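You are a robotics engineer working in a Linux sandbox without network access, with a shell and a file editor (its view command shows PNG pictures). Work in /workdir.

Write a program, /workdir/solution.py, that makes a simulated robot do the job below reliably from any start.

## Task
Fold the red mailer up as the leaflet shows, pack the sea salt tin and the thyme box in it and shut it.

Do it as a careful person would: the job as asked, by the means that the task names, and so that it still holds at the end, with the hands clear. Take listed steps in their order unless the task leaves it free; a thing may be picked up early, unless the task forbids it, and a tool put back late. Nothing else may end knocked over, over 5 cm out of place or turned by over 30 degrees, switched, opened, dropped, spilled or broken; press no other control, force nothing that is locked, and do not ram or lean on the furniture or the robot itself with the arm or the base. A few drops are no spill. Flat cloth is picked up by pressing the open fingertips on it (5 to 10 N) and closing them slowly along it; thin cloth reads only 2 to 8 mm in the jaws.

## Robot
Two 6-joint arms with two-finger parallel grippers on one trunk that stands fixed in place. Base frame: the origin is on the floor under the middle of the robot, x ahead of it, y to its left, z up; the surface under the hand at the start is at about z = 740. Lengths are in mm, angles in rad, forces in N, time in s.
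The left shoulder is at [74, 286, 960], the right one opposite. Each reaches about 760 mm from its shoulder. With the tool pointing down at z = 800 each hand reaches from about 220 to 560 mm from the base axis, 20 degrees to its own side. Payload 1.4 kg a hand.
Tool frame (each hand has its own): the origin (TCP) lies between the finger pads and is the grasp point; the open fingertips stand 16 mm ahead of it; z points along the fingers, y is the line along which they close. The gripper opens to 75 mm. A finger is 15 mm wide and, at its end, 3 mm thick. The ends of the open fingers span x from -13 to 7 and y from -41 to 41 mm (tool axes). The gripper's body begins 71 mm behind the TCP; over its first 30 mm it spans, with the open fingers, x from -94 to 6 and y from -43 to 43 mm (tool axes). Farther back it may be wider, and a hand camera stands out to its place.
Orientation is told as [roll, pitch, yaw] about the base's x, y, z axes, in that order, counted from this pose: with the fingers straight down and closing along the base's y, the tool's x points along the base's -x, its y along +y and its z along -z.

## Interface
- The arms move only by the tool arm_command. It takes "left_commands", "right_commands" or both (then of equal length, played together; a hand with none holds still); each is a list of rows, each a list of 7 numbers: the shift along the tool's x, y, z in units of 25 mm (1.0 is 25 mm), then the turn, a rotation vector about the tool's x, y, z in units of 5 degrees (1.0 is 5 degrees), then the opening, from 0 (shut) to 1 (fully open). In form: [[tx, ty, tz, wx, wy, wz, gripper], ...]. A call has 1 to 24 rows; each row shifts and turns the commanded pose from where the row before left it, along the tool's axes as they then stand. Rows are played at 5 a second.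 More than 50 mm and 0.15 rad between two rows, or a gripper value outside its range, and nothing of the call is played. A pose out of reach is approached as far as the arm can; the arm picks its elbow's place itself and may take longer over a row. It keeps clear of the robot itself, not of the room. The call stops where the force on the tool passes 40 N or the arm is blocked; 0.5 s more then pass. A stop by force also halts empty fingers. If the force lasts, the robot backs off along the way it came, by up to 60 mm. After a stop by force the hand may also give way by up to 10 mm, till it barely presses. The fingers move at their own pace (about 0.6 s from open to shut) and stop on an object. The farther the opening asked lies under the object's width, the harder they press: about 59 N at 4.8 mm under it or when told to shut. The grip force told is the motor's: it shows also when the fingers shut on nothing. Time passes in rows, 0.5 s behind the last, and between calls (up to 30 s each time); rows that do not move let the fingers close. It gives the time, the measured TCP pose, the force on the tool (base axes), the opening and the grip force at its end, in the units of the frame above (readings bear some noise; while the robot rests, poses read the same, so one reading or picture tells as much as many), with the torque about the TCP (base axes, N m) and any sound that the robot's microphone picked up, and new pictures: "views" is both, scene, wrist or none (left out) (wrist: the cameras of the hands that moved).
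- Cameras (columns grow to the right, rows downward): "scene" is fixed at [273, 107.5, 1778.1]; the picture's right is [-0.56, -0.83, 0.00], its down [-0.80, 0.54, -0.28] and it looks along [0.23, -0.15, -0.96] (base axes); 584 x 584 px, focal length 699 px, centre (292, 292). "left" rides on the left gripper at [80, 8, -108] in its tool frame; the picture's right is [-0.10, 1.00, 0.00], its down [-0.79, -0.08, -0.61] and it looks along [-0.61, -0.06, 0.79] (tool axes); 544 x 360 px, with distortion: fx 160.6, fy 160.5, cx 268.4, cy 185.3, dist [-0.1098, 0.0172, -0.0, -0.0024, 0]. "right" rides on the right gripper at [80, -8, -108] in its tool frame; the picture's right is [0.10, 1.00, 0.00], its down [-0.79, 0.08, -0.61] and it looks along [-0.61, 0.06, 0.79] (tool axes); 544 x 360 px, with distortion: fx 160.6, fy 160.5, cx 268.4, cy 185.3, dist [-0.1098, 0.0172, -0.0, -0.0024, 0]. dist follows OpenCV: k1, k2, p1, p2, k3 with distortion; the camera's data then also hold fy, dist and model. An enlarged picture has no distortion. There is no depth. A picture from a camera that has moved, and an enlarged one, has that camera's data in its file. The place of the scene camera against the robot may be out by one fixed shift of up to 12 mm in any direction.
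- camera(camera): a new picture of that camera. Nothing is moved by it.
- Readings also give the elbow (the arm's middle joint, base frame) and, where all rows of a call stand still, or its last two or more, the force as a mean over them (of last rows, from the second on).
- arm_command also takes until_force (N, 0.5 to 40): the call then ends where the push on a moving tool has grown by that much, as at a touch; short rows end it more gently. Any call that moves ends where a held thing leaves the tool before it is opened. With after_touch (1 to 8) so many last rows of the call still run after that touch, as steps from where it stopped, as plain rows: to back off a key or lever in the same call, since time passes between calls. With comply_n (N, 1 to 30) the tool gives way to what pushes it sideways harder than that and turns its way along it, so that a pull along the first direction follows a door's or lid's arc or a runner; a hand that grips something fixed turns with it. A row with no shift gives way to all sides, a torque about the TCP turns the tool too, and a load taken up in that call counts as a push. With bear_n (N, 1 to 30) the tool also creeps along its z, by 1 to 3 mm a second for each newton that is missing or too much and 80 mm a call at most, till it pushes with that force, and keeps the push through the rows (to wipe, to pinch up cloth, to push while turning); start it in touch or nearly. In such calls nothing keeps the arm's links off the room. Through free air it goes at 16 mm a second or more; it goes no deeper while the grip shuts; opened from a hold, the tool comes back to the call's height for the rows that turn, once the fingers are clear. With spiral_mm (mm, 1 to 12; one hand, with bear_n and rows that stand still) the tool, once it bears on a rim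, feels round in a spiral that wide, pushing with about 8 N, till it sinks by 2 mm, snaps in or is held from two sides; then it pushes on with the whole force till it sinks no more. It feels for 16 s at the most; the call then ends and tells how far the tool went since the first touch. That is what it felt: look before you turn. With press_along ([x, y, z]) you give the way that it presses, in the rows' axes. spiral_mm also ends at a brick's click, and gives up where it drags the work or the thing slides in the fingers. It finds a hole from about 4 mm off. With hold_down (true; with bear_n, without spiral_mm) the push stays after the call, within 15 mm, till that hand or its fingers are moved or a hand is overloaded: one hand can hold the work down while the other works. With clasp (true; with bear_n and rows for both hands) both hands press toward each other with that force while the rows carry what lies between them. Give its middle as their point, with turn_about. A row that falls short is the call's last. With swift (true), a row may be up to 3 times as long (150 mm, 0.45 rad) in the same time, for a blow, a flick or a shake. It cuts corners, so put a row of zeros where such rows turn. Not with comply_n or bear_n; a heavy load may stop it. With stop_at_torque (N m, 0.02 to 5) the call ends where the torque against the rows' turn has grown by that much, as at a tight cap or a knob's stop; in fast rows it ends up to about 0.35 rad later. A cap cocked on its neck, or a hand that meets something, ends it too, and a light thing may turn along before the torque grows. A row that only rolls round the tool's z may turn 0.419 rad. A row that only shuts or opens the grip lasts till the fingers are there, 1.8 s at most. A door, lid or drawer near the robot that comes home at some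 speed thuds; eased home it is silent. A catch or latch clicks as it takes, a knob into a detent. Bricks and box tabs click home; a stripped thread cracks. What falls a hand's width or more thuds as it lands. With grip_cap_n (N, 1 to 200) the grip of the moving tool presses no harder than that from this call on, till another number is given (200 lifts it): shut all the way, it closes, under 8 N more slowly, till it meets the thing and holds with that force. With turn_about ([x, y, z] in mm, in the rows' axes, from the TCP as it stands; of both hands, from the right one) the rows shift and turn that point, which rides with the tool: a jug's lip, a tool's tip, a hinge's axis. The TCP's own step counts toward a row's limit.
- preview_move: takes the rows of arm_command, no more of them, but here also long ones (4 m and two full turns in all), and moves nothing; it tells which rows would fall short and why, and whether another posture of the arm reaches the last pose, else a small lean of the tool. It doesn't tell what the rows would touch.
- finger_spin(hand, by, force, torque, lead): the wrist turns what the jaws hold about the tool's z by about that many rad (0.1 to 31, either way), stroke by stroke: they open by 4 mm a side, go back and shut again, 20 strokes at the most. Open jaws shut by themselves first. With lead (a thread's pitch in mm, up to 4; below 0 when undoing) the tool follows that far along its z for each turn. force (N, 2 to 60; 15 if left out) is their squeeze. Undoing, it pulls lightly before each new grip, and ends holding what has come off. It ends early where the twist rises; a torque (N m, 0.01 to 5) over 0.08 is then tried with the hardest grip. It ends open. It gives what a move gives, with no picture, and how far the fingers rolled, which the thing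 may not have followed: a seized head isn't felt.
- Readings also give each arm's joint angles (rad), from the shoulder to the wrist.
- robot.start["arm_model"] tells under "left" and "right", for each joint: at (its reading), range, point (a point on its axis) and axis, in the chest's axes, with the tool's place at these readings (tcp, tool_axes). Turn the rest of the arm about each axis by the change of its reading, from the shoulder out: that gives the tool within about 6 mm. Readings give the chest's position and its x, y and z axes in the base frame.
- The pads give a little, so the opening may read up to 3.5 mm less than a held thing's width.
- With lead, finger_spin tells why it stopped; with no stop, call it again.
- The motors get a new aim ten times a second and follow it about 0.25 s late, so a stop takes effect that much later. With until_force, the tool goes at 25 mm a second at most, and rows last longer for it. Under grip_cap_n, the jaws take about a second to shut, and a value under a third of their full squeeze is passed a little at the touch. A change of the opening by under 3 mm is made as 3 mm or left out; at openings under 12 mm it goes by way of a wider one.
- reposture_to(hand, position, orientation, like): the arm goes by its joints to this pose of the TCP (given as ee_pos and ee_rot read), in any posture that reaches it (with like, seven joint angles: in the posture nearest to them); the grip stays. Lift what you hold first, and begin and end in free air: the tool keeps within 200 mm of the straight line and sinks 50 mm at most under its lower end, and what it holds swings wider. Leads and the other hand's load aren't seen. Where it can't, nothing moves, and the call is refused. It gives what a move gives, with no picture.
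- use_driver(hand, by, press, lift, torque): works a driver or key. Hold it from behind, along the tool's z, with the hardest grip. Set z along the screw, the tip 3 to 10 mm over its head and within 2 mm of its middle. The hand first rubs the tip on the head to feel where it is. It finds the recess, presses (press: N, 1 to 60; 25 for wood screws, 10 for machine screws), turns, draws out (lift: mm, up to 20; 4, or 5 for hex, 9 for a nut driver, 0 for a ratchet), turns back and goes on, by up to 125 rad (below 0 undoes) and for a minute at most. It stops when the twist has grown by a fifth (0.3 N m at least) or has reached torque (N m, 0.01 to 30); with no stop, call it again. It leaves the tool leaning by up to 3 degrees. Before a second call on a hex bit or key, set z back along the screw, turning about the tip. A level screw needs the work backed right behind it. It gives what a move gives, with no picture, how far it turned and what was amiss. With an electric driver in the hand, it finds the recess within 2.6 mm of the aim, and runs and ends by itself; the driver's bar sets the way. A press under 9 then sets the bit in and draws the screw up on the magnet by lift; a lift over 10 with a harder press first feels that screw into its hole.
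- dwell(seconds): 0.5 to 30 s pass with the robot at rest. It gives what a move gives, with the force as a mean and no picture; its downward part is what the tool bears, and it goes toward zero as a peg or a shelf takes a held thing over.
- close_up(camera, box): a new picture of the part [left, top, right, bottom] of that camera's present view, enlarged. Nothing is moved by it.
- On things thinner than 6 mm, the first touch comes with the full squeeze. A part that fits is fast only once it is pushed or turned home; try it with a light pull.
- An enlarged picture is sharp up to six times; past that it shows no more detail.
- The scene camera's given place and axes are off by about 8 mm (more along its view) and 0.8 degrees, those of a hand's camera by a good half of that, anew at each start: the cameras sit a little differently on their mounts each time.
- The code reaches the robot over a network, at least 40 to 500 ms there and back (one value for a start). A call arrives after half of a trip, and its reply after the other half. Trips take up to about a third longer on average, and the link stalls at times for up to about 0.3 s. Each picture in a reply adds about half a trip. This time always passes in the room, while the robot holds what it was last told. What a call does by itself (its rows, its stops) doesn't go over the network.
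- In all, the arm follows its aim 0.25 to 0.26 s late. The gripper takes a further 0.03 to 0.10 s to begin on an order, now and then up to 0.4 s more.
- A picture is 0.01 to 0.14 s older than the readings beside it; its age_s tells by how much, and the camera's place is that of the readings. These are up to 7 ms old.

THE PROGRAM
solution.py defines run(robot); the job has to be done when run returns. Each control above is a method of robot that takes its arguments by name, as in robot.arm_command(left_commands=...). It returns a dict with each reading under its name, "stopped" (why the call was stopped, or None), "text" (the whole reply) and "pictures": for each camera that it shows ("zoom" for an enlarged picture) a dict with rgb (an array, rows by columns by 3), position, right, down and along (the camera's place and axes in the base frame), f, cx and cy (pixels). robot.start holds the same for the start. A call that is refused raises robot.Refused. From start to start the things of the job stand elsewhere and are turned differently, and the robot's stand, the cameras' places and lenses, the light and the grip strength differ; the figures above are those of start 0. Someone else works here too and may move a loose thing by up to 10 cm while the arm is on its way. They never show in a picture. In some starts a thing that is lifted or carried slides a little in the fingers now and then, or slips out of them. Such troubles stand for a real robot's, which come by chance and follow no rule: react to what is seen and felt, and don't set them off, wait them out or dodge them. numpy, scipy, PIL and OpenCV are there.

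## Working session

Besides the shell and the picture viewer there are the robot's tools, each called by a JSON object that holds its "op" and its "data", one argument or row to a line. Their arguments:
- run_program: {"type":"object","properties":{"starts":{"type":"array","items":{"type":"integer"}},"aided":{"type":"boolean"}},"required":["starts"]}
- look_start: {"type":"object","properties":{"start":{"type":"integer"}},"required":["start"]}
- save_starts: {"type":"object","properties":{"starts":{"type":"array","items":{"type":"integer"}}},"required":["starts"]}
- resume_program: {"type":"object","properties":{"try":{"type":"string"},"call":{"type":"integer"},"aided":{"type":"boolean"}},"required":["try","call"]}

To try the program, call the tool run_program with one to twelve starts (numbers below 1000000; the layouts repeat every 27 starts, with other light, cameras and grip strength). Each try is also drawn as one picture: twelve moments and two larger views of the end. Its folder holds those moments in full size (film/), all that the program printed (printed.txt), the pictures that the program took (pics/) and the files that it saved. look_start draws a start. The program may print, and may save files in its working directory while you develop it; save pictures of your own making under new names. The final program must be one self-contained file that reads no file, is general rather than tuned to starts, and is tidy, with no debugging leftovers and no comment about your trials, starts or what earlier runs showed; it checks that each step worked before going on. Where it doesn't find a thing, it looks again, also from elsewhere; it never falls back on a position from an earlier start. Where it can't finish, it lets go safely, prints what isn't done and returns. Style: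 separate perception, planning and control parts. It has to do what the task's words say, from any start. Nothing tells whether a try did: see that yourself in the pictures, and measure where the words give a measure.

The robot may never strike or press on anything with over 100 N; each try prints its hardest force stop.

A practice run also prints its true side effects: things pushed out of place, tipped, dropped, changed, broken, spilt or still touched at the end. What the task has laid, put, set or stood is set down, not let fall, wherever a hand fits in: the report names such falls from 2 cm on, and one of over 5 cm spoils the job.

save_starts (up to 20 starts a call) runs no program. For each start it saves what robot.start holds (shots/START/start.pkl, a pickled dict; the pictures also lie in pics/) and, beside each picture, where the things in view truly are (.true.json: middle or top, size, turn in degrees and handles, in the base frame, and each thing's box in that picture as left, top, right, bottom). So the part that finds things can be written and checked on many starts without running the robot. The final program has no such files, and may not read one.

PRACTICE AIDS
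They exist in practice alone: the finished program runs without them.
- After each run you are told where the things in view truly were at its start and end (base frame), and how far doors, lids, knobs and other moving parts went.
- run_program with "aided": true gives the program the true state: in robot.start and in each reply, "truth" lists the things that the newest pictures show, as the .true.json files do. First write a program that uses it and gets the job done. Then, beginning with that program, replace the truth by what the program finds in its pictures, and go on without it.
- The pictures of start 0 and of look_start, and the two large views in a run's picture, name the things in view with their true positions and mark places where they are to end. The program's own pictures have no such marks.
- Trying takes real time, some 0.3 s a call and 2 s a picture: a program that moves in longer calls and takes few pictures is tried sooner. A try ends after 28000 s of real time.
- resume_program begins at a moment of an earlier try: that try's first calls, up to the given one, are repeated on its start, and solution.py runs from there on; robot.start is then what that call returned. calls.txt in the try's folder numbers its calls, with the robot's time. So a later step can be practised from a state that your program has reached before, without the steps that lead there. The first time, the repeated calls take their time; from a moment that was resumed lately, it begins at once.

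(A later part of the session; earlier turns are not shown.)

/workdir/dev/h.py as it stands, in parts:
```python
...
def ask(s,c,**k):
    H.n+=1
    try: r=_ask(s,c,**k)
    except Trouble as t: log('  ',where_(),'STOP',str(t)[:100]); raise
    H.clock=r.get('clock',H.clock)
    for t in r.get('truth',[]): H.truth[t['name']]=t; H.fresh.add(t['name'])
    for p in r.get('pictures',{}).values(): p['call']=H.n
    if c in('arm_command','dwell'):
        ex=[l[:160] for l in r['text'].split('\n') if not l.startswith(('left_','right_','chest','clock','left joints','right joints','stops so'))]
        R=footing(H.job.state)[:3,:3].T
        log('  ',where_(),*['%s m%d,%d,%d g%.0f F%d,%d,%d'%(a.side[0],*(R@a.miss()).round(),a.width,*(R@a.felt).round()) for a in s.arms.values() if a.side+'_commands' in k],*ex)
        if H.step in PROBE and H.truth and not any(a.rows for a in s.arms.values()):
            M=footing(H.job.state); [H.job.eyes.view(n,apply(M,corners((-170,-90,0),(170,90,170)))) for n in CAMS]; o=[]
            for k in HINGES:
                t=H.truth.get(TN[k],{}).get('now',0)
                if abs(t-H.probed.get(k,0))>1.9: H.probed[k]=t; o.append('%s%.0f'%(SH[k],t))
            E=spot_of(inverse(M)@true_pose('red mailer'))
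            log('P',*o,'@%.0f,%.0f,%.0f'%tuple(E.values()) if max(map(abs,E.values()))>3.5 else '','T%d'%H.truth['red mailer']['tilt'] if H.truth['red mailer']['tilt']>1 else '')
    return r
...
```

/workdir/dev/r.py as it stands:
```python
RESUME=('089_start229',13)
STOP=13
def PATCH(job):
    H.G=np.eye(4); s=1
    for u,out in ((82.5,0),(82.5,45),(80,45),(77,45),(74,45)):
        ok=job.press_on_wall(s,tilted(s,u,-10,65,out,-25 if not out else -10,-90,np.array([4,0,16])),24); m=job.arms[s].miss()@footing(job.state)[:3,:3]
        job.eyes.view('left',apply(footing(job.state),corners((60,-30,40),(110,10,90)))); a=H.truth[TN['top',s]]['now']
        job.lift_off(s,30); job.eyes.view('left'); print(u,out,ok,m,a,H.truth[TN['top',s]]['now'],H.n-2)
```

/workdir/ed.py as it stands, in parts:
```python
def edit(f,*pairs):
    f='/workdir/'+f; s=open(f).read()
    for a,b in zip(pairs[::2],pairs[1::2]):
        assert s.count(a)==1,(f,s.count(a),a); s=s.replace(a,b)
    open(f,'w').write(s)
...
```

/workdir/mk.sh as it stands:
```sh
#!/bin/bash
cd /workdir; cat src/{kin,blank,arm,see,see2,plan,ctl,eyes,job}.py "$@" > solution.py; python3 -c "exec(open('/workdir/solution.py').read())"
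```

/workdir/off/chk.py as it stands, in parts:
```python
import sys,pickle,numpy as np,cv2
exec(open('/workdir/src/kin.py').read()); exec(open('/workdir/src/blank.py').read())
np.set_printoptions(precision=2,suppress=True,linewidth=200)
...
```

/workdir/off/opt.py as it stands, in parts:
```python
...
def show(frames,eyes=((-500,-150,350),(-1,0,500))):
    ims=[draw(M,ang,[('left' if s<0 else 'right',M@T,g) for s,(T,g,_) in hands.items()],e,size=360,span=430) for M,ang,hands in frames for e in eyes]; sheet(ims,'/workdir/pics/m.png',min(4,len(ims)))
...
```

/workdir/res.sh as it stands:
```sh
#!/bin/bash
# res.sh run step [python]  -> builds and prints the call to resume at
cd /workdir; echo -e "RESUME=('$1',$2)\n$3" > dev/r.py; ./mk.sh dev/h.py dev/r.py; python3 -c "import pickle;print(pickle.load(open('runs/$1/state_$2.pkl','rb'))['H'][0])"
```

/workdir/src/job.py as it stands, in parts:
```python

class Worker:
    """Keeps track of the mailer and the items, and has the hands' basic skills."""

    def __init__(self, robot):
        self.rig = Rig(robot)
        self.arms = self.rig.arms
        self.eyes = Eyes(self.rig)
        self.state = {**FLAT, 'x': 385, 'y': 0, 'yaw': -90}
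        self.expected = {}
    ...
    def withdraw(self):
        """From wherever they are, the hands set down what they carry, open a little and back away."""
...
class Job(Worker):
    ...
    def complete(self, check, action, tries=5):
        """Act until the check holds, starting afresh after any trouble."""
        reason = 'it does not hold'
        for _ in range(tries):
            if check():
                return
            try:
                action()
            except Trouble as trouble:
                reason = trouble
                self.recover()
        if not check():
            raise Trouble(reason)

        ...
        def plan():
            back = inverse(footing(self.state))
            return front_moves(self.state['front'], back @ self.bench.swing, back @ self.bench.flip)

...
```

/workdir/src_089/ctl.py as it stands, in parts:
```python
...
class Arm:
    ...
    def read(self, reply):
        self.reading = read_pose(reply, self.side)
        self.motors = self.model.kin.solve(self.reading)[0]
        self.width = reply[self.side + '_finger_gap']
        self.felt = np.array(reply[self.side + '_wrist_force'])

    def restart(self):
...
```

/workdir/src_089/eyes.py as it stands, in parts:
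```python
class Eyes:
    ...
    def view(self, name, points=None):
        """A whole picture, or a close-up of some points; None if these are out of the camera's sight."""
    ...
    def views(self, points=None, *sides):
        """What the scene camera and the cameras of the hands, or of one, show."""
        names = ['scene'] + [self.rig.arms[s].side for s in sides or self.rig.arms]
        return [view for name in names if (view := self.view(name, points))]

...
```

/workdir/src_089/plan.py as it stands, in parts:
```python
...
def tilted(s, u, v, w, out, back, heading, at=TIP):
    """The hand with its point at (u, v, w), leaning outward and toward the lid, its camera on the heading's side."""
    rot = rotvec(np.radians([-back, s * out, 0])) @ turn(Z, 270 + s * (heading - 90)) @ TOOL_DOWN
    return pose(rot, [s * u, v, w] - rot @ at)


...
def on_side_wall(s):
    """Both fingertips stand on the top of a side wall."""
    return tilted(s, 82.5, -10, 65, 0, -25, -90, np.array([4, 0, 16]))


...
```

{"op": "resume_program", "data": {
  "try": "089_start229",
  "call": 284
}}

```text
start 229: the program ran to its end; ended at 636 s after 1 calls; force stops 0; side effects: kit box front is still touched; picture: runs/091_start229/film.png
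truly, at the start (base frame, mm): red mailer middle [414.0, -38.0, 741.0], turned -59.0 degrees; sea salt tin middle [662.0, 226.0, 749.0], turned 129.0 degrees; red mailer inside top [418.0, -36.0, 743.0], turned -59.0 degrees; thyme box middle [504.0, -331.0, 749.0], turned -157.0 degrees; grooved side middle [389.0, -555.0, 764.0], turned 90.0 degrees; grooved side middle [460.0, -555.0, 764.0], turned -90.0 degrees; carved tile middle [549.0, -540.0, 748.0], turned -96.0 degrees; carved tile middle [549.0, -620.0, 748.0], turned -86.0 degrees; bamboo tray middle [500.0, 530.0, 750.0], turned -90.0 degrees; carved tile middle [629.0, -580.0, 748.0], turned -88.0 degrees; red mailer left inner wall middle [319.0, 122.0, 741.0], turned to 0.0 degrees (shut 90.0, open 0.0); marble mold base middle [520.0, -810.0, 758.0], turned -90.0 degrees; red mailer left wall top middle [336.0, 93.0, 741.0], turned to 0.0 degrees (shut 90.0, open 0.0); red mailer right front ear middle [399.0, -172.0, 741.0], turned to -0.0 degrees (shut 90.0, open 0.0); red mailer left back ear middle [429.0, 97.0, 741.0], turned to 0.0 degrees (shut 90.0, open 0.0); red mailer right inner wall middle [510.0, -198.0, 741.0], turned to 0.0 degrees (shut 90.0, open 0.0)
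truly, at the end (base frame, mm): red mailer middle [416.0, 8.0, 742.0], turned -87.0 degrees; sea salt tin middle [662.0, 226.0, 749.0], turned 129.0 degrees; red mailer inside top [420.0, 8.0, 743.0], turned -87.0 degrees; thyme box middle [507.0, -323.0, 749.0], turned -157.0 degrees; red mailer left front ear middle [354.0, 113.0, 771.0], turned to -10.8 degrees (shut 90.0, open 0.0); red mailer front wall middle [363.0, 6.0, 772.0], turned to 89.9 degrees (shut 90.0, open 0.0); red mailer left outer wall middle [411.0, 127.0, 742.0], turned to 0.2 degrees (shut 90.0, open 0.0); red mailer back wall middle [469.0, 10.0, 772.0], turned to 88.0 degrees (shut 90.0, open 0.0); red mailer left wall top middle [409.0, 161.0, 742.0], turned to -0.0 degrees (shut 90.0, open 0.0); red mailer left back ear middle [469.0, 118.0, 770.0], turned to -10.9 degrees (shut 90.0, open 0.0); red mailer left lid wing middle [470.0, 110.0, 853.0], turned to -9.3 degrees (shut 90.0, open 0.0); red mailer lid middle [471.0, 10.0, 853.0], turned to 1.3 degrees (shut 90.0, open 0.0); red mailer left inner wall middle [408.0, 192.0, 752.0], turned to 20.8 degrees (shut 90.0, open 0.0); red mailer right inner wall middle [419.0, -73.0, 774.0], turned to 98.3 degrees (shut 90.0, open 0.0); red mailer right lid wing middle [475.0, -89.0, 854.0], turned to 1.4 degrees (shut 90.0, open 0.0); red mailer right wall top middle [420.0, -77.0, 803.0], turned to 81.0 degrees (shut 90.0, open 0.0)
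truly, parts that move: red mailer left inner wall turns from 90 (shut) to 0 (open) degrees: 0 at the start, 0 to 20.8 on the way, 20.8 at the end; red mailer left wall top turns from 90 (shut) to 0 (open) degrees: 0 at the start, 0 to 0 on the way, -0 at the end; red mailer right front ear turns from 90 (shut) to 0 (open) degrees: -0 at the start, -0 to -0 on the way, -0 at the end; red mailer left back ear turns from 90 (shut) to 0 (open) degrees: 0 at the start, -10.9 to 0 on the way, -10.9 at the end; red mailer right inner wall turns from 90 (shut) to 0 (open) degrees: 0 at the start, 0 to 98.3 on the way, 98.3 at the end; red mailer left front ear turns from 90 (shut) to 0 (open) degrees: -10.8 at the start, -10.8 to -10.8 on the way, -10.8 at the end; red mailer front wall turns from 90 (shut) to 0 (open) degrees: 89.9 at the start, 89.9 to 89.9 on the way, 89.9 at the end; red mailer left outer wall turns from 90 (shut) to 0 (open) degrees: 0.2 at the start, 0.2 to 0.2 on the way, 0.2 at the end
```

```bash
cd /workdir; ./res.sh 089_start229 13 "STOP=13
def PATCH(job):
    H.G=np.eye(4); s=1
    for u,out in ((82,45),(79,45),(76,45),(72,45)):
        h=tilted(s,u,-12,65,out,-25,-90,np.array([4,0,16]))
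        ok=job.press_on_wall(s,h,22); m=job.arms[s].miss()@footing(job.state)[:3,:3]
        job.eyes.view('left',apply(footing(job.state),corners((30,-60,0),(160,60,190)))); a=H.truth[TN['top',s]]['now']; print(H.n,H.truth[TN['lid']]['now'],H.truth[TN['wing',s]]['now'],job.arms[s].felt,job.arms[s].model.ease(footing(job.state)@h))
        job.lift_off(s,30); job.eyes.view('left'); print(u,out,ok,m,a,H.truth[TN['top',s]]['now'])
"
```

```text
284
```

{"op": "resume_program", "data": {
  "try": "089_start229",
  "call": 284,
  "aided": true
}}

```text
start 229: the program ran to its end; ended at 684 s after 27 calls; force stops 0; side effects: kit box front is still touched; picture: runs/092_start229/film.png
truly, at the start (base frame, mm): red mailer middle [414.0, -38.0, 741.0], turned -59.0 degrees; sea salt tin middle [662.0, 226.0, 749.0], turned 129.0 degrees; red mailer inside top [418.0, -36.0, 743.0], turned -59.0 degrees; thyme box middle [504.0, -331.0, 749.0], turned -157.0 degrees; grooved side middle [389.0, -555.0, 764.0], turned 90.0 degrees; grooved side middle [460.0, -555.0, 764.0], turned -90.0 degrees; carved tile middle [549.0, -540.0, 748.0], turned -96.0 degrees; carved tile middle [549.0, -620.0, 748.0], turned -86.0 degrees; bamboo tray middle [500.0, 530.0, 750.0], turned -90.0 degrees; carved tile middle [629.0, -580.0, 748.0], turned -88.0 degrees; red mailer left inner wall middle [319.0, 122.0, 741.0], turned to 0.0 degrees (shut 90.0, open 0.0); marble mold base middle [520.0, -810.0, 758.0], turned -90.0 degrees; red mailer left wall top middle [336.0, 93.0, 741.0], turned to 0.0 degrees (shut 90.0, open 0.0); red mailer right front ear middle [399.0, -172.0, 741.0], turned to -0.0 degrees (shut 90.0, open 0.0); red mailer left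 back ear middle [429.0, 97.0, 741.0], turned to 0.0 degrees (shut 90.0, open 0.0); red mailer right inner wall middle [510.0, -198.0, 741.0], turned to 0.0 degrees (shut 90.0, open 0.0)
truly, at the end (base frame, mm): red mailer middle [417.0, 6.0, 742.0], turned -88.0 degrees; sea salt tin middle [662.0, 226.0, 749.0], turned 129.0 degrees; red mailer inside top [421.0, 7.0, 743.0], turned -88.0 degrees; thyme box middle [507.0, -323.0, 749.0], turned -157.0 degrees; red mailer right wall top middle [420.0, -79.0, 802.0], turned to 94.9 degrees (shut 90.0, open 0.0); red mailer left front ear middle [356.0, 112.0, 771.0], turned to -10.7 degrees (shut 90.0, open 0.0); red mailer front wall middle [364.0, 4.0, 772.0], turned to 89.4 degrees (shut 90.0, open 0.0); red mailer right lid wing middle [475.0, -91.0, 854.0], turned to 1.4 degrees (shut 90.0, open 0.0); red mailer right outer wall middle [420.0, -82.0, 772.0], turned to 89.6 degrees (shut 90.0, open 0.0); red mailer right inner wall middle [420.0, -75.0, 772.0], turned to 85.5 degrees (shut 90.0, open 0.0); red mailer right back ear middle [451.0, -77.0, 771.0], turned to 89.4 degrees (shut 90.0, open 0.0); red mailer left outer wall middle [412.0, 125.0, 742.0], turned to 0.9 degrees (shut 90.0, open 0.0); red mailer lid middle [472.0, 9.0, 853.0], turned to 1.2 degrees (shut 90.0, open 0.0); red mailer left wall top middle [411.0, 159.0, 742.0], turned to -0.0 degrees (shut 90.0, open 0.0); red mailer back wall middle [470.0, 9.0, 772.0], turned to 88.1 degrees (shut 90.0, open 0.0); red mailer left back ear middle [471.0, 116.0, 770.0], turned to -10.9 degrees (shut 90.0, open 0.0)
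truly, parts that move: red mailer left inner wall turns from 90 (shut) to 0 (open) degrees: 0 at the start, 0 to 20.8 on the way, 20.8 at the end; red mailer left wall top turns from 90 (shut) to 0 (open) degrees: 0 at the start, 0 to 0 on the way, -0 at the end; red mailer right front ear turns from 90 (shut) to 0 (open) degrees: -0 at the start, -0 to -0 on the way, -0 at the end; red mailer left back ear turns from 90 (shut) to 0 (open) degrees: 0 at the start, -10.9 to 0 on the way, -10.9 at the end; red mailer right inner wall turns from 90 (shut) to 0 (open) degrees: 0 at the start, 0 to 98.3 on the way, 85.5 at the end; red mailer left front ear turns from 90 (shut) to 0 (open) degrees: -10.8 at the start, -10.8 to -10.7 on the way, -10.7 at the end; red mailer front wall turns from 90 (shut) to 0 (open) degrees: 89.9 at the start, 89.3 to 91.3 on the way, 89.4 at the end; red mailer left outer wall turns from 90 (shut) to 0 (open) degrees: 0.2 at the start, 0.2 to 3.6 on the way, 0.9 at the end
290 1.3 1.4 [ 2.   2.1 19.3] 0.5
82 45 True [-1.4 -0.8 -0.5] 92.3 90.7
298 1.2 1.4 [ 1.7  0.3 19.8] 0.5
79 45 True [-1.8 -1.5 -2.2] 94.9 94.9
304 1.2 1.4 [ 1.7 -0.8 20.3] 0.5
76 45 True [ 0.2 -0.9 -3. ] 94.9 94.9
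309 1.2 1.4 [ 1.6 -1.7 20.9] 0.5
72 45 True [ 1.6 -2.4 -4.4] 94.9 94.9
DONE n=311
```

```bash
cd /workdir && python3 - <<'E'
exec(open('ed.py').read())
edit('src/plan.py','''    """Both fingertips stand on the top of a side wall."""
    return tilted(s, 82.5, -10, 65, 0, -25, -90, np.array([4, 0, 16]))''','''    """A finger leans on the inner edge of a side wall's top, where it drives the tabs fully in."""
    return tilted(s, 78, -12, 65, 45, -25, -90, np.array([4, 0, 16]))''')
E
./mk.sh && timeout 550 python3 off/dry2.py "[9]" "[(250,700,0)]" 23 | cut -c1-200; echo; awk 'length>120' solution.py | wc -l; wc -l solution.py; python3 - <<'E'
import ast,re,collections
src=open('/workdir/solution.py').read(); t=ast.parse(src)
names=collections.Counter(re.findall(r'[A-Za-z_]\w*',re.sub(r'""".*?"""|#[^\n]*','',src,flags=re.S)))
defs=[n.name for n in ast.walk(t) if isinstance(n,(ast.FunctionDef,ast.ClassDef))]+[x.id for n in ast.walk(t) if isinstance(n,ast.Assign) for g in n.targets for x in ast.walk(g) if isinstance(x,ast.Name)]+[x.attr for n in ast.walk(t) if isinstance(n,ast.Assign) for g in n.targets for x in ast.walk(g) if isinstance(x,ast.Attribute)]+[a.asname or a.name for n in ast.walk(t) if isinstance(n,(ast.Import,ast.ImportFrom)) for a in n.names]
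print('unused',sorted({d for d in defs if names[d]<2}))
for f in ast.walk(t):
    if isinstance(f,ast.FunctionDef):
        used={x.id for x in ast.walk(f) if isinstance(x,ast.Name) and isinstance(x.ctx,ast.Load)}
        un=[a.arg for a in f.args.args if a.arg not in used and a.arg!='self']+[x.id for x in ast.walk(f) if isinstance(x,ast.Name) and isinstance(x.ctx,ast.Store) and x.id not in used and x.id!='_']
        if un: print(f.name,un)
print(re.findall(r'.*(?:print\(|open\(|truth|pickle|start \d|\brun \d).*',src))
E
```

```text
9 250 0 1 put_aside to=528,280
9 pull 1
9 250 0 2 put_aside to=536,-304
9 250 0 6 raise_front tab=6l@raise401 body=6l:front_earL@raise403 fing=-1l:front@raise403
9 250 0 7 break_back body=-1r:lid@lift_57
9 250 0 8 raise_back tab=-3l@touch53 body=1l:wingL@lift_57 fing=-1l:wingL@lift_57
9 250 0 11 lift_side tab=1r@lift_476
9 250 0 12 roll_side body=1r:innerR@latch500 fing=-1r:outerR@latch500
9 250 0 15 lift_side tab=1l@lift_476
9 250 0 16 roll_side body=1l:innerL@latch500 fing=-1l:outerL@latch500
9 250 0 17 pack det0=1stand_:-111,-72,98
9 250 0 18 pack det0=1stand_:111,-71,98
9 250 0 19 fold_tuck det0=1stand_:-159,-51,117

0
2203 solution.py
unused ['felt', 'run']
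['def footprint(state):', '    for outline in footprint(state):', '        return footprint({**FLAT, **spot_of(where)})', '    raised = np.array([point[:2] for point in np.vstack(footprint(state)) if point[2] > COUNTER + 30] + [(0, 0)])', '    room = room_from(taken | cover(np.vstack(footprint(state))))', '        points = np.vstack(footprint(self.state) + footprint(guess))', "            print(f'Stopped: {trouble}. Not done:', ', '.join(dict.fromkeys(step[0] for step in steps[number:])))", "    print('The mailer is folded, packed and shut.')"]
```

```bash
cd /workdir && python3 - <<'E'
exec(open('ed.py').read())
edit('src/ctl.py',"        self.felt = np.array(reply[self.side + '_wrist_force'])\n","")
edit('dev/h.py',"(R@a.felt)","(R@r[a.side+'_wrist_force'])")
E
cat src/see.py src/eyes.py
```

```text
# ---------------------------------------------------------------- perception

RED = 0.2
BORDER_PANEL, BORDER_POINT, BORDER_NORMAL, BORDER_CUT = border_points()
MOVED_BY = np.array([[key not in PANELS or hangs_on(name, key) for key in FREEDOMS] for name in PANELS])
SLABS = [np.vstack([np.insert(ConvexHull(panel[3]).equations, 2, 0, 1), (0, 0, -1, 0), (0, 0, 1, -BOARD)])
         for panel in PANELS.values()]


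def project(lens, local):
    """Pixels of points given in a camera's axes."""
    x, y = np.moveaxis(local[..., :2] / np.maximum(local[..., 2:], 3), -1, 0)
    if 'dist' in lens:
        k1, k2, p1, p2, _ = lens['dist']
        square = np.minimum(x * x + y * y, 9)
        scale = 1 + k1 * square + k2 * square ** 2 + np.clip(2 * p1 * y + 2 * p2 * x, -0.1, 0.1)
        x, y = x * scale + p2 * square, y * scale + p1 * square
    return np.stack([lens['cx'] + lens['f'] * x, lens['cy'] + lens.get('fy', lens['f']) * y], -1) - 0.5


def sample(image, pixels):
    """An image at a table of pixels; zero outside it."""
    pixels = np.clip(pixels, -9, 9999).astype(np.float32)
    return cv2.remap(image, pixels[..., 0], pixels[..., 1], cv2.INTER_LINEAR)


def paint(mask, pixels, value=1):
    hull = cv2.convexHull(np.round(np.clip(pixels, -2e4, 2e4) * 8).astype(np.int32))
    cv2.fillConvexPoly(mask, hull, value, cv2.LINE_8, 3)


class View:
    """A picture, the place of its camera, how unsure that is, and which part the robot does not hide."""

    SHRINK = 3

    def __init__(self, name, picture, locate, solids, slack=1):
        self.name, self.lens, self.locate, self.slack = name, picture, locate, slack
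        self.pose = locate()[0]
        self.rgb = cv2.GaussianBlur(picture['rgb'].astype(np.float32), (0, 0), 0.7)
        r, g, b = np.moveaxis(self.rgb, -1, 0)
        self.red = (r - 2 * g + b) / (r + g + 40)
        self.clear = np.ones_like(r)
        for solid in solids:
            local = apply(inverse(self.pose), solid)
            if np.linalg.norm(local.mean(0)) > 60 and local[:, 2].max() > 10:
                paint(self.clear, project(picture, local), 0)
        self.clear = cv2.erode(self.clear, np.ones((7, 7)), borderValue=0)
        vote = np.where(self.red > RED, 1, -self.clear).astype(np.float32)
        self.vote = cv2.resize(vote, None, fx=1 / self.SHRINK, fy=1 / self.SHRINK, interpolation=cv2.INTER_AREA)

    def pixels(self, points):
        return project(self.lens, apply(inverse(self.pose), points))

    def colours(self, points):
        """Logarithms of red, green and blue at a table of points; nan where the view does not show them."""
        pixels = self.pixels(points)
        seen = (sample(self.clear, pixels) > 0.9) & ((points - self.pose[:3, 3]) @ self.pose[:3, 2] > 20)
        return np.where(seen[..., None], np.log(sample(self.rgb, pixels) + 12), np.nan)


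def climb(score, start, steps, rounds):
    """Pattern search: better the entries of a dict one at a time, with steps that halve each round."""
    best, top = dict(start), score(start)
    for level in range(rounds):
        for _ in range(4):
            before = top
            for key, sign in itertools.product(steps, (1, -1)):
                while (value := score(trial := {**best, key: best[key] + sign * steps[key] / 2 ** level})) > top:
                    best, top = trial, value
            if top == before:
                break
    return best, top


@functools.lru_cache(8)
def folded_corners(angles):
    poses = panel_poses(dict(zip(HINGES, angles)))
    parts = [apply(poses[name], np.insert(panel[3], 2, BOARD / 2, 1)) for name, panel in PANELS.items()]
    return np.vstack(parts), np.cumsum([len(part) for part in parts])[:-1]


def footprint(state):
    """The corners of each panel in the base frame."""
    points, cuts = folded_corners(tuple(state[name] for name in HINGES))
    return np.split(apply(frame(state), points), cuts)


def silhouette(view, state):
    points, cuts = folded_corners(tuple(state[name] for name in HINGES))
    mask = np.zeros_like(view.vote)
    for part in np.split((view.pixels(apply(frame(state), points)) + 0.5) / view.SHRINK - 0.5, cuts):
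        paint(mask, part)
    return mask


def overlap(views, state):
    """Red pixels, less others, inside the outline that the mailer would have."""
    return sum(float(np.vdot(silhouette(view, state), view.vote)) for view in views)


def search_mailer(views, state):
    """The place on the counter, and the turn, at which a mailer folded like this matches the views best."""
    score = functools.partial(overlap, views)
    seeds = [max(({**state, 'x': x, 'y': y, 'yaw': yaw} for x in range(280, 600, 60) for y in range(-270, 300, 60)),
                 key=score) for yaw in range(-180, 180, 20)]
    return max((climb(score, seed, {'x': 24, 'y': 24, 'yaw': 8}, 3) for seed in sorted(seeds, key=score)[-5:]),
               key=lambda found: found[1])[0]


def first_hit(eye, targets, poses):
    """For rays from the eye: how far before each target the first panel is met; minus infinity for none."""
    share = np.full(len(targets), np.inf)
    for panel, faces in zip(poses, SLABS):
        faces = faces @ inverse(panel)
        rates = (targets - eye) @ faces[:, :3].T + 1e-9
        along = -(faces[:, :3] @ eye + faces[:, 3]) / rates
        enters, leaves = np.where(rates < 0, along, 0).max(1), np.where(rates > 0, along, np.inf).min(1)
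        share = np.where(enters < leaves, np.minimum(share, enters), share)
    return (1 - share) * np.linalg.norm(targets - eye, axis=1)


def border_of(poses):
    """The points round all panels of the folded mailer, their outward normals and those of their panels' faces."""
    rots = poses[BORDER_PANEL, :3, :3]
    return (np.einsum('nij,nj->ni', rots, BORDER_POINT) + poses[BORDER_PANEL, :3, 3],
            np.einsum('nij,nj->ni', rots, BORDER_NORMAL), rots[:, :, 2])


def red_cuts(view, poses):
    """At how many points the view should show the board's pale cut edge, and shows only red."""
    eye, (points, normals, faces) = view.pose[:3, 3], border_of(poses)
    shown = BORDER_CUT & ((normals * unit(eye - points)).sum(1) > 0.7) & (first_hit(eye, points, poses) < 2)
    across = points[:, None] + np.arange(-4, 5)[:, None] * faces[:, None]
    return (shown & (sample(view.red, view.pixels(across)).min(1) > RED)).sum()


def red_borders(view, poses):
    """Points at which the view should show red ending: their panel numbers, places and outward directions."""
    eye, (points, normals, faces) = view.pose[:3, 3], border_of(poses)
    sight = unit(eye - points)
    aspect = (faces * sight).sum(1)
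    facing = np.sign(aspect)[:, None]
    outward = unit(np.cross(np.cross(faces, normals), sight)) * facing
    points = points + BOARD / 2 * np.where(BORDER_CUT[:, None], faces * facing, outward)
    shows_cut = BORDER_CUT & ((normals * sight).sum(1) > 0.55)
    beside = first_hit(eye, points + 3.5 * outward, poses)
    seen = (first_hit(eye, points, poses) < 2) & np.where(shows_cut, beside < -4, np.isinf(beside))
    seen &= np.abs(aspect) > 0.1
    seen &= (sample(view.clear, view.pixels(points)[None])[0] > 0.9) & ((points - eye) @ view.pose[:3, 2] > 30)
    return BORDER_PANEL[seen], points[seen], outward[seen]


def border_offsets(view, points, outward, reach):
    """How far (mm) outside each point the red really ends, nan if not within reach, and the size of a pixel there."""
    grain = 1 / np.linalg.norm(view.pixels(points + outward) - view.pixels(points), axis=1).clip(0.2)
    scale = np.maximum(1, grain)
    steps = np.arange(-reach - 1.5, reach + 1.6, 0.5)
    pixels = view.pixels(points[:, None] + steps[:, None] * (outward * scale[:, None])[:, None])
    red, clear = sample(view.red, pixels) - RED, sample(view.clear, pixels)
    inner, outer = red[:, 3:-3], red[:, 4:-2]
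    ends = (inner > 0) & (outer <= 0) & (red[:, :-6] > 0) & (red[:, 6:] < -0.04) & (clear[:, 6:] > 0.9)
    places = np.where(ends, steps[3:-3] + 0.5 * inner / np.maximum(inner - outer, 1e-6), np.inf)
    nearest = places[np.arange(len(places)), np.abs(places).argmin(1)]
    return np.where(np.isinf(nearest), np.nan, nearest * scale), grain


def freedom_twists(state, poses):
    """For each freedom of the mailer, the velocity at the base's origin and the spin that one unit of it gives."""
    pivot = apply(poses[0], np.copysign(HALF_DEPTH, state['tip']) * Y)
    axles = [((state['x'], state['y'], 0), Z), (pivot, -poses[0, :3, 0]), (pivot, poses[0, :3, 1])]
    axles += [(apply(panel, (*PANELS[name][1], BOARD / 2)), panel[:3, :2] @ PANELS[name][2])
              for name, panel in zip(HINGES, poses[1:])]
    return np.vstack([np.eye(3, 6), np.radians([[*np.cross(point, axis), *axis] for point, axis in axles])])


def fit_mailer(views, state, prior, spreads, reaches, unknown=None):
    """Gauss-Newton fit of the mailer's borders to the views.

    Each view may be a little off. unknown maps cameras to (errors, means, spreads); those errors are fitted in place.
    Gives the state, and for each view how many points of the border were found and how many were sought.
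    """
    unknown = unknown or {}
    values = {'mailer': np.array([state[key] for key in FREEDOMS], float)}
    means, widths = [[prior[key] for key in FREEDOMS]], [[spreads[key] for key in FREEDOMS]]
    for view in views:
        values[view] = np.zeros(7)
        means.append(np.zeros(7))
        widths.append([0.3] * 6 + [0.5] if view.name == 'scene' else [*np.repeat([0.7, 2.3], 3) * view.slack, 0.4])
    for name, (errors, mean, spread) in unknown.items():
        values[name] = errors
        means.append(mean)
        widths.append(spread)
    means, weights = np.concatenate(means), 1 / np.concatenate(widths) ** 2
    slots = dict(zip(values, np.split(np.arange(len(means)), np.cumsum([len(part) for part in values.values()]))))
    for reach in reaches:
        state = dict(zip(FREEDOMS, values['mailer']))
        poses = frame(state) @ np.array(list(panel_poses(state).values()))
        twists = freedom_twists(state, poses)
        matrix, pull = np.diag(weights), weights * (means - np.concatenate(list(values.values())))
        tally = np.zeros((len(views), 2))
        for number, view in enumerate(views):
            camera, effects = view.locate()
            view.pose = camera @ nudge(values[view])
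            panels, points, outward = red_borders(view, poses)
            if not len(points):
                continue
            offsets, grain = border_offsets(view, points, outward, reach)
            offsets -= values[view][6] * grain
            noise = np.hypot(0.3 + reach / 6, grain / 2)
            trust = np.nan_to_num(1 / (1 + (offsets / noise / 2) ** 2) ** 2) / noise ** 2
            by_mailer = np.hstack([outward, np.cross(points, outward)]) @ twists.T * MOVED_BY[panels]
            by_camera = -np.hstack([outward, np.cross(points - camera[:3, 3], outward)])
            columns = [by_mailer, by_camera @ nudge_effects(camera), grain[:, None]]
            used = [*slots['mailer'], *slots[view]]
            if view.name in unknown:
                columns.append(by_camera @ effects)
                used += list(slots[view.name])
            slopes = np.hstack(columns)
            matrix[np.ix_(used, used)] += slopes.T @ (slopes * trust[:, None])
            pull[used] += slopes.T @ (trust * np.nan_to_num(offsets))
            tally[number] = (np.abs(offsets) < 2 * noise).sum(), len(offsets)
        change = np.linalg.solve(matrix, pull)
        for key, part in values.items():
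            part += change[slots[key]]
    return dict(zip(FREEDOMS, values['mailer'])), tally


def support(views, state):
    """Points of the mailer's border that the views bear out, less a part of those that they do not."""
    poses = frame(state) @ np.array(list(panel_poses(state).values()))
    total = 0
    for view in views:
        _, points, outward = red_borders(view, poses)
        total -= red_cuts(view, poses)
        if len(points):
            offsets, grain = border_offsets(view, points, outward, 3)
            total += (np.nan_to_num(np.exp(-(offsets / np.hypot(1.5, 1.5 * grain)) ** 2)) - 0.2).sum()
    return total


def refine_mailer(views, state, locked):
    """The best fit near a state, and how many points of its border were found and sought."""
    spreads = {**dict.fromkeys(FREEDOMS, 3), 'x': 8, 'y': 8, **dict.fromkeys([*locked, 'lift', 'roll', 'tip'], 0.3)}
    prior = {**state, **locked, 'lift': 0, 'roll': 0, 'tip': 0}
    if abs(state['tip']) > 2:
        spreads['tip'], spreads['roll'], prior['tip'] = 4, 1, state['tip']
    state, tally = fit_mailer(views, state, prior, spreads, (8, 6, 4, 3, 2, 2))
    return state, *tally.T @ [1 / view.slack for view in views]


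def track_mailer(views, last, expected, locked, radius=0):
    """The mailer's state, from the last one, the changes expected since and the creases that are locked.

    It is sought within a radius of where it should be. Gives None if the views do not bear the result out.
    """
    guess = {**last, **expected, **locked}
    loose = [key for key in HINGES if key in expected and key not in locked]
    steps = {key: step for key, step in dict(x=8, y=8, yaw=4, tip=4, back=6, lid=6).items() if key not in locked}

    def score(state):
        return overlap(views, state) - 0.5 * sum(abs(state[key] - guess[key]) for key in HINGES)

    def improve(state):
        offsets = range(-radius, radius + 1, 40)
        state = max(({**state, 'x': state['x'] + x, 'y': state['y'] + y} for x in offsets for y in offsets), key=score)
        for _ in range(2):
            state = climb(score, state, steps, 2)[0]
            for key in loose:
                state = max([state] + [{**state, key: angle} for angle in range(-20, 151, 10)], key=score)
        return climb(score, state, {**steps, **dict.fromkeys(loose, 8)}, 3)[0]

    rough = max((improve({**{key: guess[key] + share * (last[key] - guess[key]) for key in guess}, **locked})
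                 for share in ((0, 0.5, 1) if expected else (0,))), key=score)
    fits = [refine_mailer(views, start, locked) for start in (rough, guess)]
    state = refine_mailer(views, max(fits, key=lambda fit: 2 * fit[1] - fit[2])[0], locked)[0]
    for key in loose:
        low, high = min(last[key] - 8, state[key] - 24), max(last[key] + 8, state[key] + 24)
        options = [state] + [{**state, key: angle} for angle in np.arange(low, high, 4)]
        state = max(options, key=lambda option: support(views, option) - min(3, abs(option[key] - state[key]) / 5))
    state, found, sought = refine_mailer(views, state, locked)
    return state if found > max(60, 0.65 * sought) else None


class Eyes:
    """Takes pictures, and knows where each camera truly is."""

    SCENE_SPREAD = [7] * 3 + [12] * 3

    def __init__(self, rig):
        self.rig = rig
        self.hands = {arm.side: arm for arm in rig.arms.values()}
        self.lenses = rig.robot.start['pictures']
        self.scene_errors = np.zeros(6)

    def locate_scene(self):
        camera = camera_pose(self.lenses['scene']) @ nudge(self.scene_errors)
        return camera, nudge_effects(camera)

    def locator(self, name, picture=None):
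        if name == 'scene':
            return self.locate_scene
        arm = self.hands[name]
        motors = arm.model.kin.solve(camera_pose(picture) @ inverse(arm.model.mount))[0] if picture else arm.motors
        return functools.partial(arm.model.camera, motors, arm.sense, arm.force, arm.at)

    def view(self, name, points=None):
        """A whole picture, or a close-up of some points; None if these are out of the camera's sight."""
        self.rig.play()
        if points is None:
            picture = self.rig.ask('camera', camera=name)['pictures'][name]
        else:
            size = np.array(self.lenses[name]['rgb'].shape[1::-1])
            pixels = project(self.lenses[name], apply(inverse(self.locator(name)()[0]), points))
            low, high = np.clip(pixels.min(0) - 15, 0, size), np.clip(pixels.max(0) + 15, 0, size)
            if (high - low).min() < 35:
                return None
            picture = self.rig.ask('close_up', camera=name, box=[int(n) for n in (*low, *high)])['pictures']['zoom']
        solids = [solid for arm in self.hands.values() for solid in arm.model.solids(arm.pose, arm.width)]
        slack = 1 + np.linalg.norm(self.hands[name].force) / 6 if name in self.hands else 1
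        return View(name, picture, self.locator(name, picture), solids, slack)

    def views(self, points=None, *sides):
        """What the scene camera and the cameras of the hands, or of one, show."""
        names = ['scene'] + [self.rig.arms[s].side for s in sides or self.rig.arms]
        return [view for name in names if (view := self.view(name, points))]

    def align(self, name, views, state):
        """Set an arm's joint offsets roughly, so that the mailer's outline covers the red in its camera's views."""
        errors, views = self.hands[name].model.errors, [view for view in views if view.name == name]

        def score(offsets):
            errors[list(offsets)] = list(offsets.values())
            for view in views:
                view.pose = view.locate()[0]
            return overlap(views, state)

        steps = {3: 32, 4: 32, 5: 32, 0: 16, 1: 16}
        score(climb(score, dict.fromkeys(steps, 0), steps, 3)[0])

    def calibrate(self, views):
        """Fit the errors of arms and cameras to views of the flat blank. Gives its state, if all views agree."""
        unknown = {name: (arm.model.errors, ArmModel.MEAN, ArmModel.SPREAD) for name, arm in self.hands.items()}
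        unknown['scene'] = self.scene_errors, np.zeros(6), self.SCENE_SPREAD
        guess = search_mailer(views[:3], FLAT)
        guess = climb(functools.partial(overlap, views[:1]), guess, {'x': 8, 'y': 8, 'yaw': 2}, 2)[0]
        for name in self.hands:
            self.align(name, views, guess)
        spreads = {**dict.fromkeys(FREEDOMS, 0.01), 'x': 30, 'y': 30, 'yaw': 10, **dict.fromkeys(HINGES, 0.1)}
        state, tally = fit_mailer(views, guess, guess, spreads, (24, 20, 16, 12, 8, 6, 4, 3, 2, 2), unknown)
        if (tally[:, 0] + 10 > 0.55 * tally[:, 1]).all() and tally[:, 0].sum() > 0.75 * tally[:, 1].sum():
            for arm in self.hands.values():
                arm.aim = arm.pose
            return state
        for errors, mean, _ in unknown.values():
            errors[:] = mean
        return None
```

```bash
cd /workdir && grep -n "\.views(" src/*.py | cut -c1-130; cat mk.sh; grep -n "^# " solution.py; head -12 solution.py; sed -n 1,190p src/plan.py
```

```text
src/job.py:94:        return self.eyes.views()
src/job.py:119:        state = track_mailer(self.eyes.views(points), self.state, self.expected, locked)
src/job.py:120:        state = state or track_mailer(self.eyes.views(), self.state, self.expected, locked, 120)
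src/job.py:550:            self.search(item, self.eyes.views())
src/job.py:562:        seen, clear = fit_item(self.eyes.views(apply(held, ROUND_ITEM)), item, held, IN_HAND)
#!/bin/bash
cd /workdir; cat src/{kin,blank,arm,see,see2,plan,ctl,eyes,job}.py "$@" > solution.py; python3 -c "exec(open('/workdir/solution.py').read())"
12:# ---------------------------------------------------------------- geometry
142:# ---------------------------------------------------------------- the mailer
143:# Mailer frame: origin under the middle of its floor, u to the right, v toward the lid, w up.
150:# name: (parent, point on the crease, direction of the crease, outline), all in the flat blank.
236:# An item's frame: origin under its middle, y along its length. Its hue weighs red, green and blue.
243:# ---------------------------------------------------------------- model of an arm
373:# ---------------------------------------------------------------- perception
700:# Steps (x, y, z, yaw) in which an item is sought. In the hand, the last is along the camera's line of sight.
777:# ---------------------------------------------------------------- planning
778:# Hand poses are given in the mailer's frame for the right hand (s = 1) and mirrored for the left (s = -1).
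794:# How far ahead, outward and up a hand may swerve.
797:# panel: (hand, where one finger presses, way to the edge, side of the camera, lean, distance to the edge)
801:# By the back wall's angle: where the fingertip pushes (u, distance from the crease), its bearing and its slope.
805:# By a flap's angle: the outward lean, backward lean and heading of the hand that pushes it.
1294:# ---------------------------------------------------------------- control
import collections
import contextlib
import functools
import itertools
import re

import cv2
import numpy as np
from scipy.spatial import ConvexHull
from scipy.spatial.transform import Rotation

# ---------------------------------------------------------------- geometry


# ---------------------------------------------------------------- planning
# Hand poses are given in the mailer's frame for the right hand (s = 1) and mirrored for the left (s = -1).

Move = collections.namedtuple('Move', 'goal gap force at step rows', defaults=(None, None, (0, 0, 0), TIP, 30, 1))

SURVEYS = [(430, -60, 200, 20, 0, -90), (400, 60, 180, 10, -10, -20), (330, 130, 170, 10, -25, -90),
           (230, -30, 170, 5, 0, -90)]
WATCH = (230, 30, 130, 25, 0, -90)
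PEEK = (125, -15, 100, 15, 0, -150)
CALIBRATION = [(20, 40, 70, 10, -20, 35), (110, -50, 110, 10, 20, 15), (20, 60, 120, -20, -35, -60),
               (0, 40, 70, -20, -20, -145), (100, -30, 80, 45, 25, -165), (100, -40, 120, 35, -30, -130),
               (-20, 70, 70, 45, -30, -130), WATCH]
DRAG_SPOTS = np.array([(u, 0, BOARD) for u in range(-130, 131, 20)]
                      + [(u, v, BOARD) for u in (-130, -110, -50, -20, 20, 50, 110, 130) for v in (-30, 30)]
                      + [(u, v, BOARD) for u in (-195, -175, 175, 195) for v in (-25, 0, 25)]
                      + [(u, v, BOARD) for u in range(-60, 61, 20) for v in (-85, -65, 70, 95, 130, 160, 190)])

# How far ahead, outward and up a hand may swerve.
DETOURS = [(-40, 20, 0), (0, 50, 30), (-80, 40, 20), (0, 100, 70), (0, 30, 130), (0, 150, 120), (0, 50, 220)]

# panel: (hand, where one finger presses, way to the edge, side of the camera, lean, distance to the edge)
FLIPS = {('inner', 1): (1, (152, 0), X, -Y, 8, 61), 'front': (1, (40, -47), -Y, X, 15, 60),
         ('inner', -1): (-1, (-152, 0), -X, -Y, 12, 61)}

# By the back wall's angle: where the fingertip pushes (u, distance from the crease), its bearing and its slope.
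BACK_HAND = {20: (102, 120, 15, 25), 35: (94, 120, 20, 20), 50: (88, 118, 32, 18), 70: (84, 112, 45, 20),
             90: (55, 85, 56, 30), 110: (5, 56, 58, 42), 125: (-10, 54, 58, 53), 145: (-10, 54, 58, 62)}

# By a flap's angle: the outward lean, backward lean and heading of the hand that pushes it.
EAR_HAND = {'back_ear': {-20: (38, 5, -110), 10: (31, 1, -139), 30: (28, -8, -163), 50: (18, -46, -138),
                         72: (21, -44, -133), 100: (25, -46, -112), 135: (8, -46, -90)},
            'front_ear': {0: (34, -14, 18), 70: (44, -2, 8), 140: (37, 3, -13)}}
WING_HAND = {0: (51, 2, -92), 70: (52, -14, -95), 140: (42, -44, -104), 170: (35, -50, -106)}
OVERFOLDS = {'back_ear': 154, 'front_ear': 149, 'wing': 156}


def tilted(s, u, v, w, out, back, heading, at=TIP):
    """The hand with its point at (u, v, w), leaning outward and toward the lid, its camera on the heading's side."""
    rot = rotvec(np.radians([-back, s * out, 0])) @ turn(Z, 270 + s * (heading - 90)) @ TOOL_DOWN
    return pose(rot, [s * u, v, w] - rot @ at)


def pointing(point, z, x, at=TIP):
    """The hand with its point at a place, its fingers along z and its camera toward x."""
    z = unit(z)
    y = unit(np.cross(z, x))
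    rot = np.stack([np.cross(y, z), y, z], 1)
    return pose(rot, point - rot @ at)


def slanted(point, bearing, slope, camera=1):
    """The hand reaching a point from a bearing and at a slope, with its camera to one side."""
    body = turn(Z, bearing) @ turn(Y, -slope) @ X
    return pointing(point, -body, camera * turn(Z, bearing - 90) @ X)


def up(height, tool):
    return shift(height * Z) @ tool


def back_off(distance, tool):
    return tool @ shift(-distance * Z)


def blend(a, b, share, at=TIP):
    """A pose between two others; the point at goes straight."""
    rot = a[:3, :3] @ rotvec(rotlog(a[:3, :3].T @ b[:3, :3]) * share)
    return pose(rot, apply(a, at) * (1 - share) + apply(b, at) * share - rot @ at)


def mix(a, b, share):
    return blend(a, b, np.clip(share, 0, 1), np.zeros(3))


def lookup(x, table):
    """The row of a table {x: row} at any x."""
    return [np.interp(x, list(table), column) for column in zip(*table.values())]


def in_thirds(rows):
    return [lookup(k / 3, dict(enumerate(rows))) for k in range(3 * len(rows) - 2)]


def spot_of(where):
    return {'x': where[0, 3], 'y': where[1, 3], 'yaw': np.degrees(np.arctan2(where[1, 0], where[0, 0]))}


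def apart(a, b):
    """How far two places on the counter differ, a degree counting as two millimetres."""
    change = spot_of(inverse(a) @ b)
    return np.linalg.norm([change['x'], change['y'], 2 * change['yaw']])


def crease_moment(length, angle):
    """What it takes (N mm) to hold a crease at an angle."""
    return 0.9 * length * np.clip(angle / 40, 0, 1)


class Bench:
    """Where on the counter each stage of the work is done."""

    def __init__(self, edge, taken):
        self.edge, self.taken = edge, taken
        room = room_from(taken) - room_from(~taken)
        far = np.vstack([outline for where in self.flat_places(0, 0) for outline in self.flat_outlines(where)])
        points = np.vstack([far[far[:, 0] > 200], [(10, 300, 0), (10, -300, 0)]])
        needs = np.r_[[6] * (len(points) - 2), 75, 75]

        def cost(spot):
            lack = np.maximum(0, needs - room[cell_of(points + (*spot, 0))])
            return lack[:-2].max() ** 2 + (lack[-2:] ** 2).sum() + 0.1 * ((spot[0] - 390) ** 2 + spot[1] ** 2)

        nearest = max(edge + 74, 350)
        x, y = min(itertools.product(np.arange(nearest, max(nearest, 390) + 1, 4), range(-80, 81, 5)), key=cost)
        self.flip, _, self.swing, self.push = self.flat_places(x, y)
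        self.fold, self.pack = place(max(400, edge + 68), y, -90), place(max(420, edge + 72), 0, -90)

    @staticmethod
    def flat_places(x, y):
        return place(x, y, -113), place(x - 12, y, -97), place(min(x - 30, 365), y, -72), place(x - 15, y + 10, -126)

    @staticmethod
    def flat_outlines(where):
        return footprint({**FLAT, **spot_of(where)})

    def next_stroke(self, now):
        """Where one drag should take the flat blank. It makes large turns about its middle, clear of the leaflet."""
        yaw, left = spot_of(now)['yaw'], spot_of(inverse(now) @ self.flip)['yaw']
        if abs(left) < 62:
            return self.flip
        middle = self.flip[:3, 3] + 20 * X
        if np.linalg.norm(apply(now, 45 * Y) - middle) < 45:
            yaw += left / np.ceil(abs(left) / 58)
        return place(*middle[:2], yaw) @ shift(-45 * Y)

    def needed(self, now):
        """The cells that the blank and the hands will pass over."""
        way = [now]
        while way[-1] is not self.flip:
            way.append(self.next_stroke(way[-1]))
        way += [self.swing, self.push]
        hulls = [np.vstack(self.flat_outlines(mix(a, b, k / 4))) for a, b in zip(way, way[1:]) for k in range(1, 5)]
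        zones = [(self.fold, (-290, -110), (290, 60)), (self.fold, (-130, 0), (130, 300)),
                 (self.push, (90, 130), (200, 220)), (self.flip, (-90, -165), (60, 0))]
        hulls += [apply(where, corners((*low, 0), (*high, 0))) for where, low, high in zones]
        return np.any([cover(hull) for hull in hulls], 0)

    def parking(self, model, now, needed):
        """A place for an item out of the way and within reach, lying along the way to the arm."""
        room = room_from(needed | self.taken | (MAP[..., 0] < self.edge))
        reach = MAP[..., :2] - model.kin.base[:2]
        distance = np.linalg.norm(reach, axis=2)
        merit = (np.minimum(room, 68) - 0.02 * np.linalg.norm(MAP - now[:3, 3], axis=2)
                 - np.abs(distance - distance.clip(290, 560)) - np.maximum(0, np.abs(reach[..., 1]) - 170))
        best = np.unravel_index(merit.argmax(), merit.shape)
        return place(*MAP[best][:2], np.degrees(np.arctan2(*reach[best][::-1])) - 90)


def item_corners(item, where):
    return apply(where, corners((-item.width / 2, -item.length / 2, 0), (item.width / 2, item.length / 2, 0)))


ITEM_GRASP = tilted(1, 0, -9, 5, 0, -30, -90)
LOAD = apply(inverse(ITEM_GRASP), corners((-26, -50, -5), (26, 50, ITEM_HEIGHT)))


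def detour(model, start, goal, parts, state):
    """Poses by which a hand, made of some parts, keeps clear of the mailer; none if the straight way will do."""
    points = border_of(frame(state) @ np.array(list(panel_poses(state).values())))[0]
    points = points[points[:, 2] > COUNTER + 10]
    hulls = [ConvexHull(part).equations for part in parts]

    def clearance(tool):
        local = apply(inverse(tool), points)
        return min((local @ hull[:, :3].T + hull[:, 3]).max(1).min(initial=99) for hull in hulls)

    def merit(way):
        legs = zip([start, *way], [*way, goal])
        return min(enough, *(clearance(blend(a, b, k / 12)) for a, b in legs for k in range(12)))

    enough = min(14, clearance(start) - 2, clearance(goal) - 2)
    if merit([]) >= enough:
        return []
    shifts = [shift((ahead, np.copysign(out, model.kin.base[1]), high)) for ahead, out, high in DETOURS]
    ways = [[aside @ stop for stop in stops] for aside in shifts
            for stops in ([blend(start, goal, 0.5)], [start], [goal], [start, goal])]
    return max([[]] + [way for way in ways if min(map(model.ease, way)) > 0.05], key=merit)
```

```bash
cd /workdir && python3 - <<'E'
exec(open('ed.py').read())
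edit('src/eyes.py','''    def views(self, points=None, *sides):
        """What the scene camera and the cameras of the hands, or of one, show."""
        names = ['scene'] + [self.rig.arms[s].side for s in sides or self.rig.arms]
        return [view for name in names if (view := self.view(name, points))]
''','''    def views(self, points=None):
        """What the scene camera and the cameras of the hands show."""
        return [view for name in ('scene', *self.hands) if (view := self.view(name, points))]
''')
edit('src/kin.py','import collections\n','''"""Fold the red mailer, pack the sea salt tin and the thyme box in it, and shut it.

The arms and cameras are first calibrated on the flat blank. From then on a hinged model of the mailer is fitted to
the pictures after every step, and a step is repeated until that model shows it done.
"""

import collections
''')
edit('src/job.py','class Worker:','''# ---------------------------------------------------------------- the job

class Worker:''','''        except Trouble as trouble:
            job.withdraw()
''','''        except Exception as trouble:
            job.withdraw()
''')
E
./mk.sh && awk 'length>120' solution.py | wc -l && grep -c "pickle\|truth" solution.py; rm -rf src_093 && cp -r src src_093 && cp solution.py final_093.py; tail -14 solution.py
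```

```text
0
0
        self.review()


def run(robot):
    job = Job(robot)
    steps = list(job.steps())
    for number, (_, check, action) in enumerate(steps):
        try:
            job.complete(check, action)
        except Exception as trouble:
            job.withdraw()
            print(f'Stopped: {trouble}. Not done:', ', '.join(dict.fromkeys(step[0] for step in steps[number:])))
            return
    print('The mailer is folded, packed and shut.')
```

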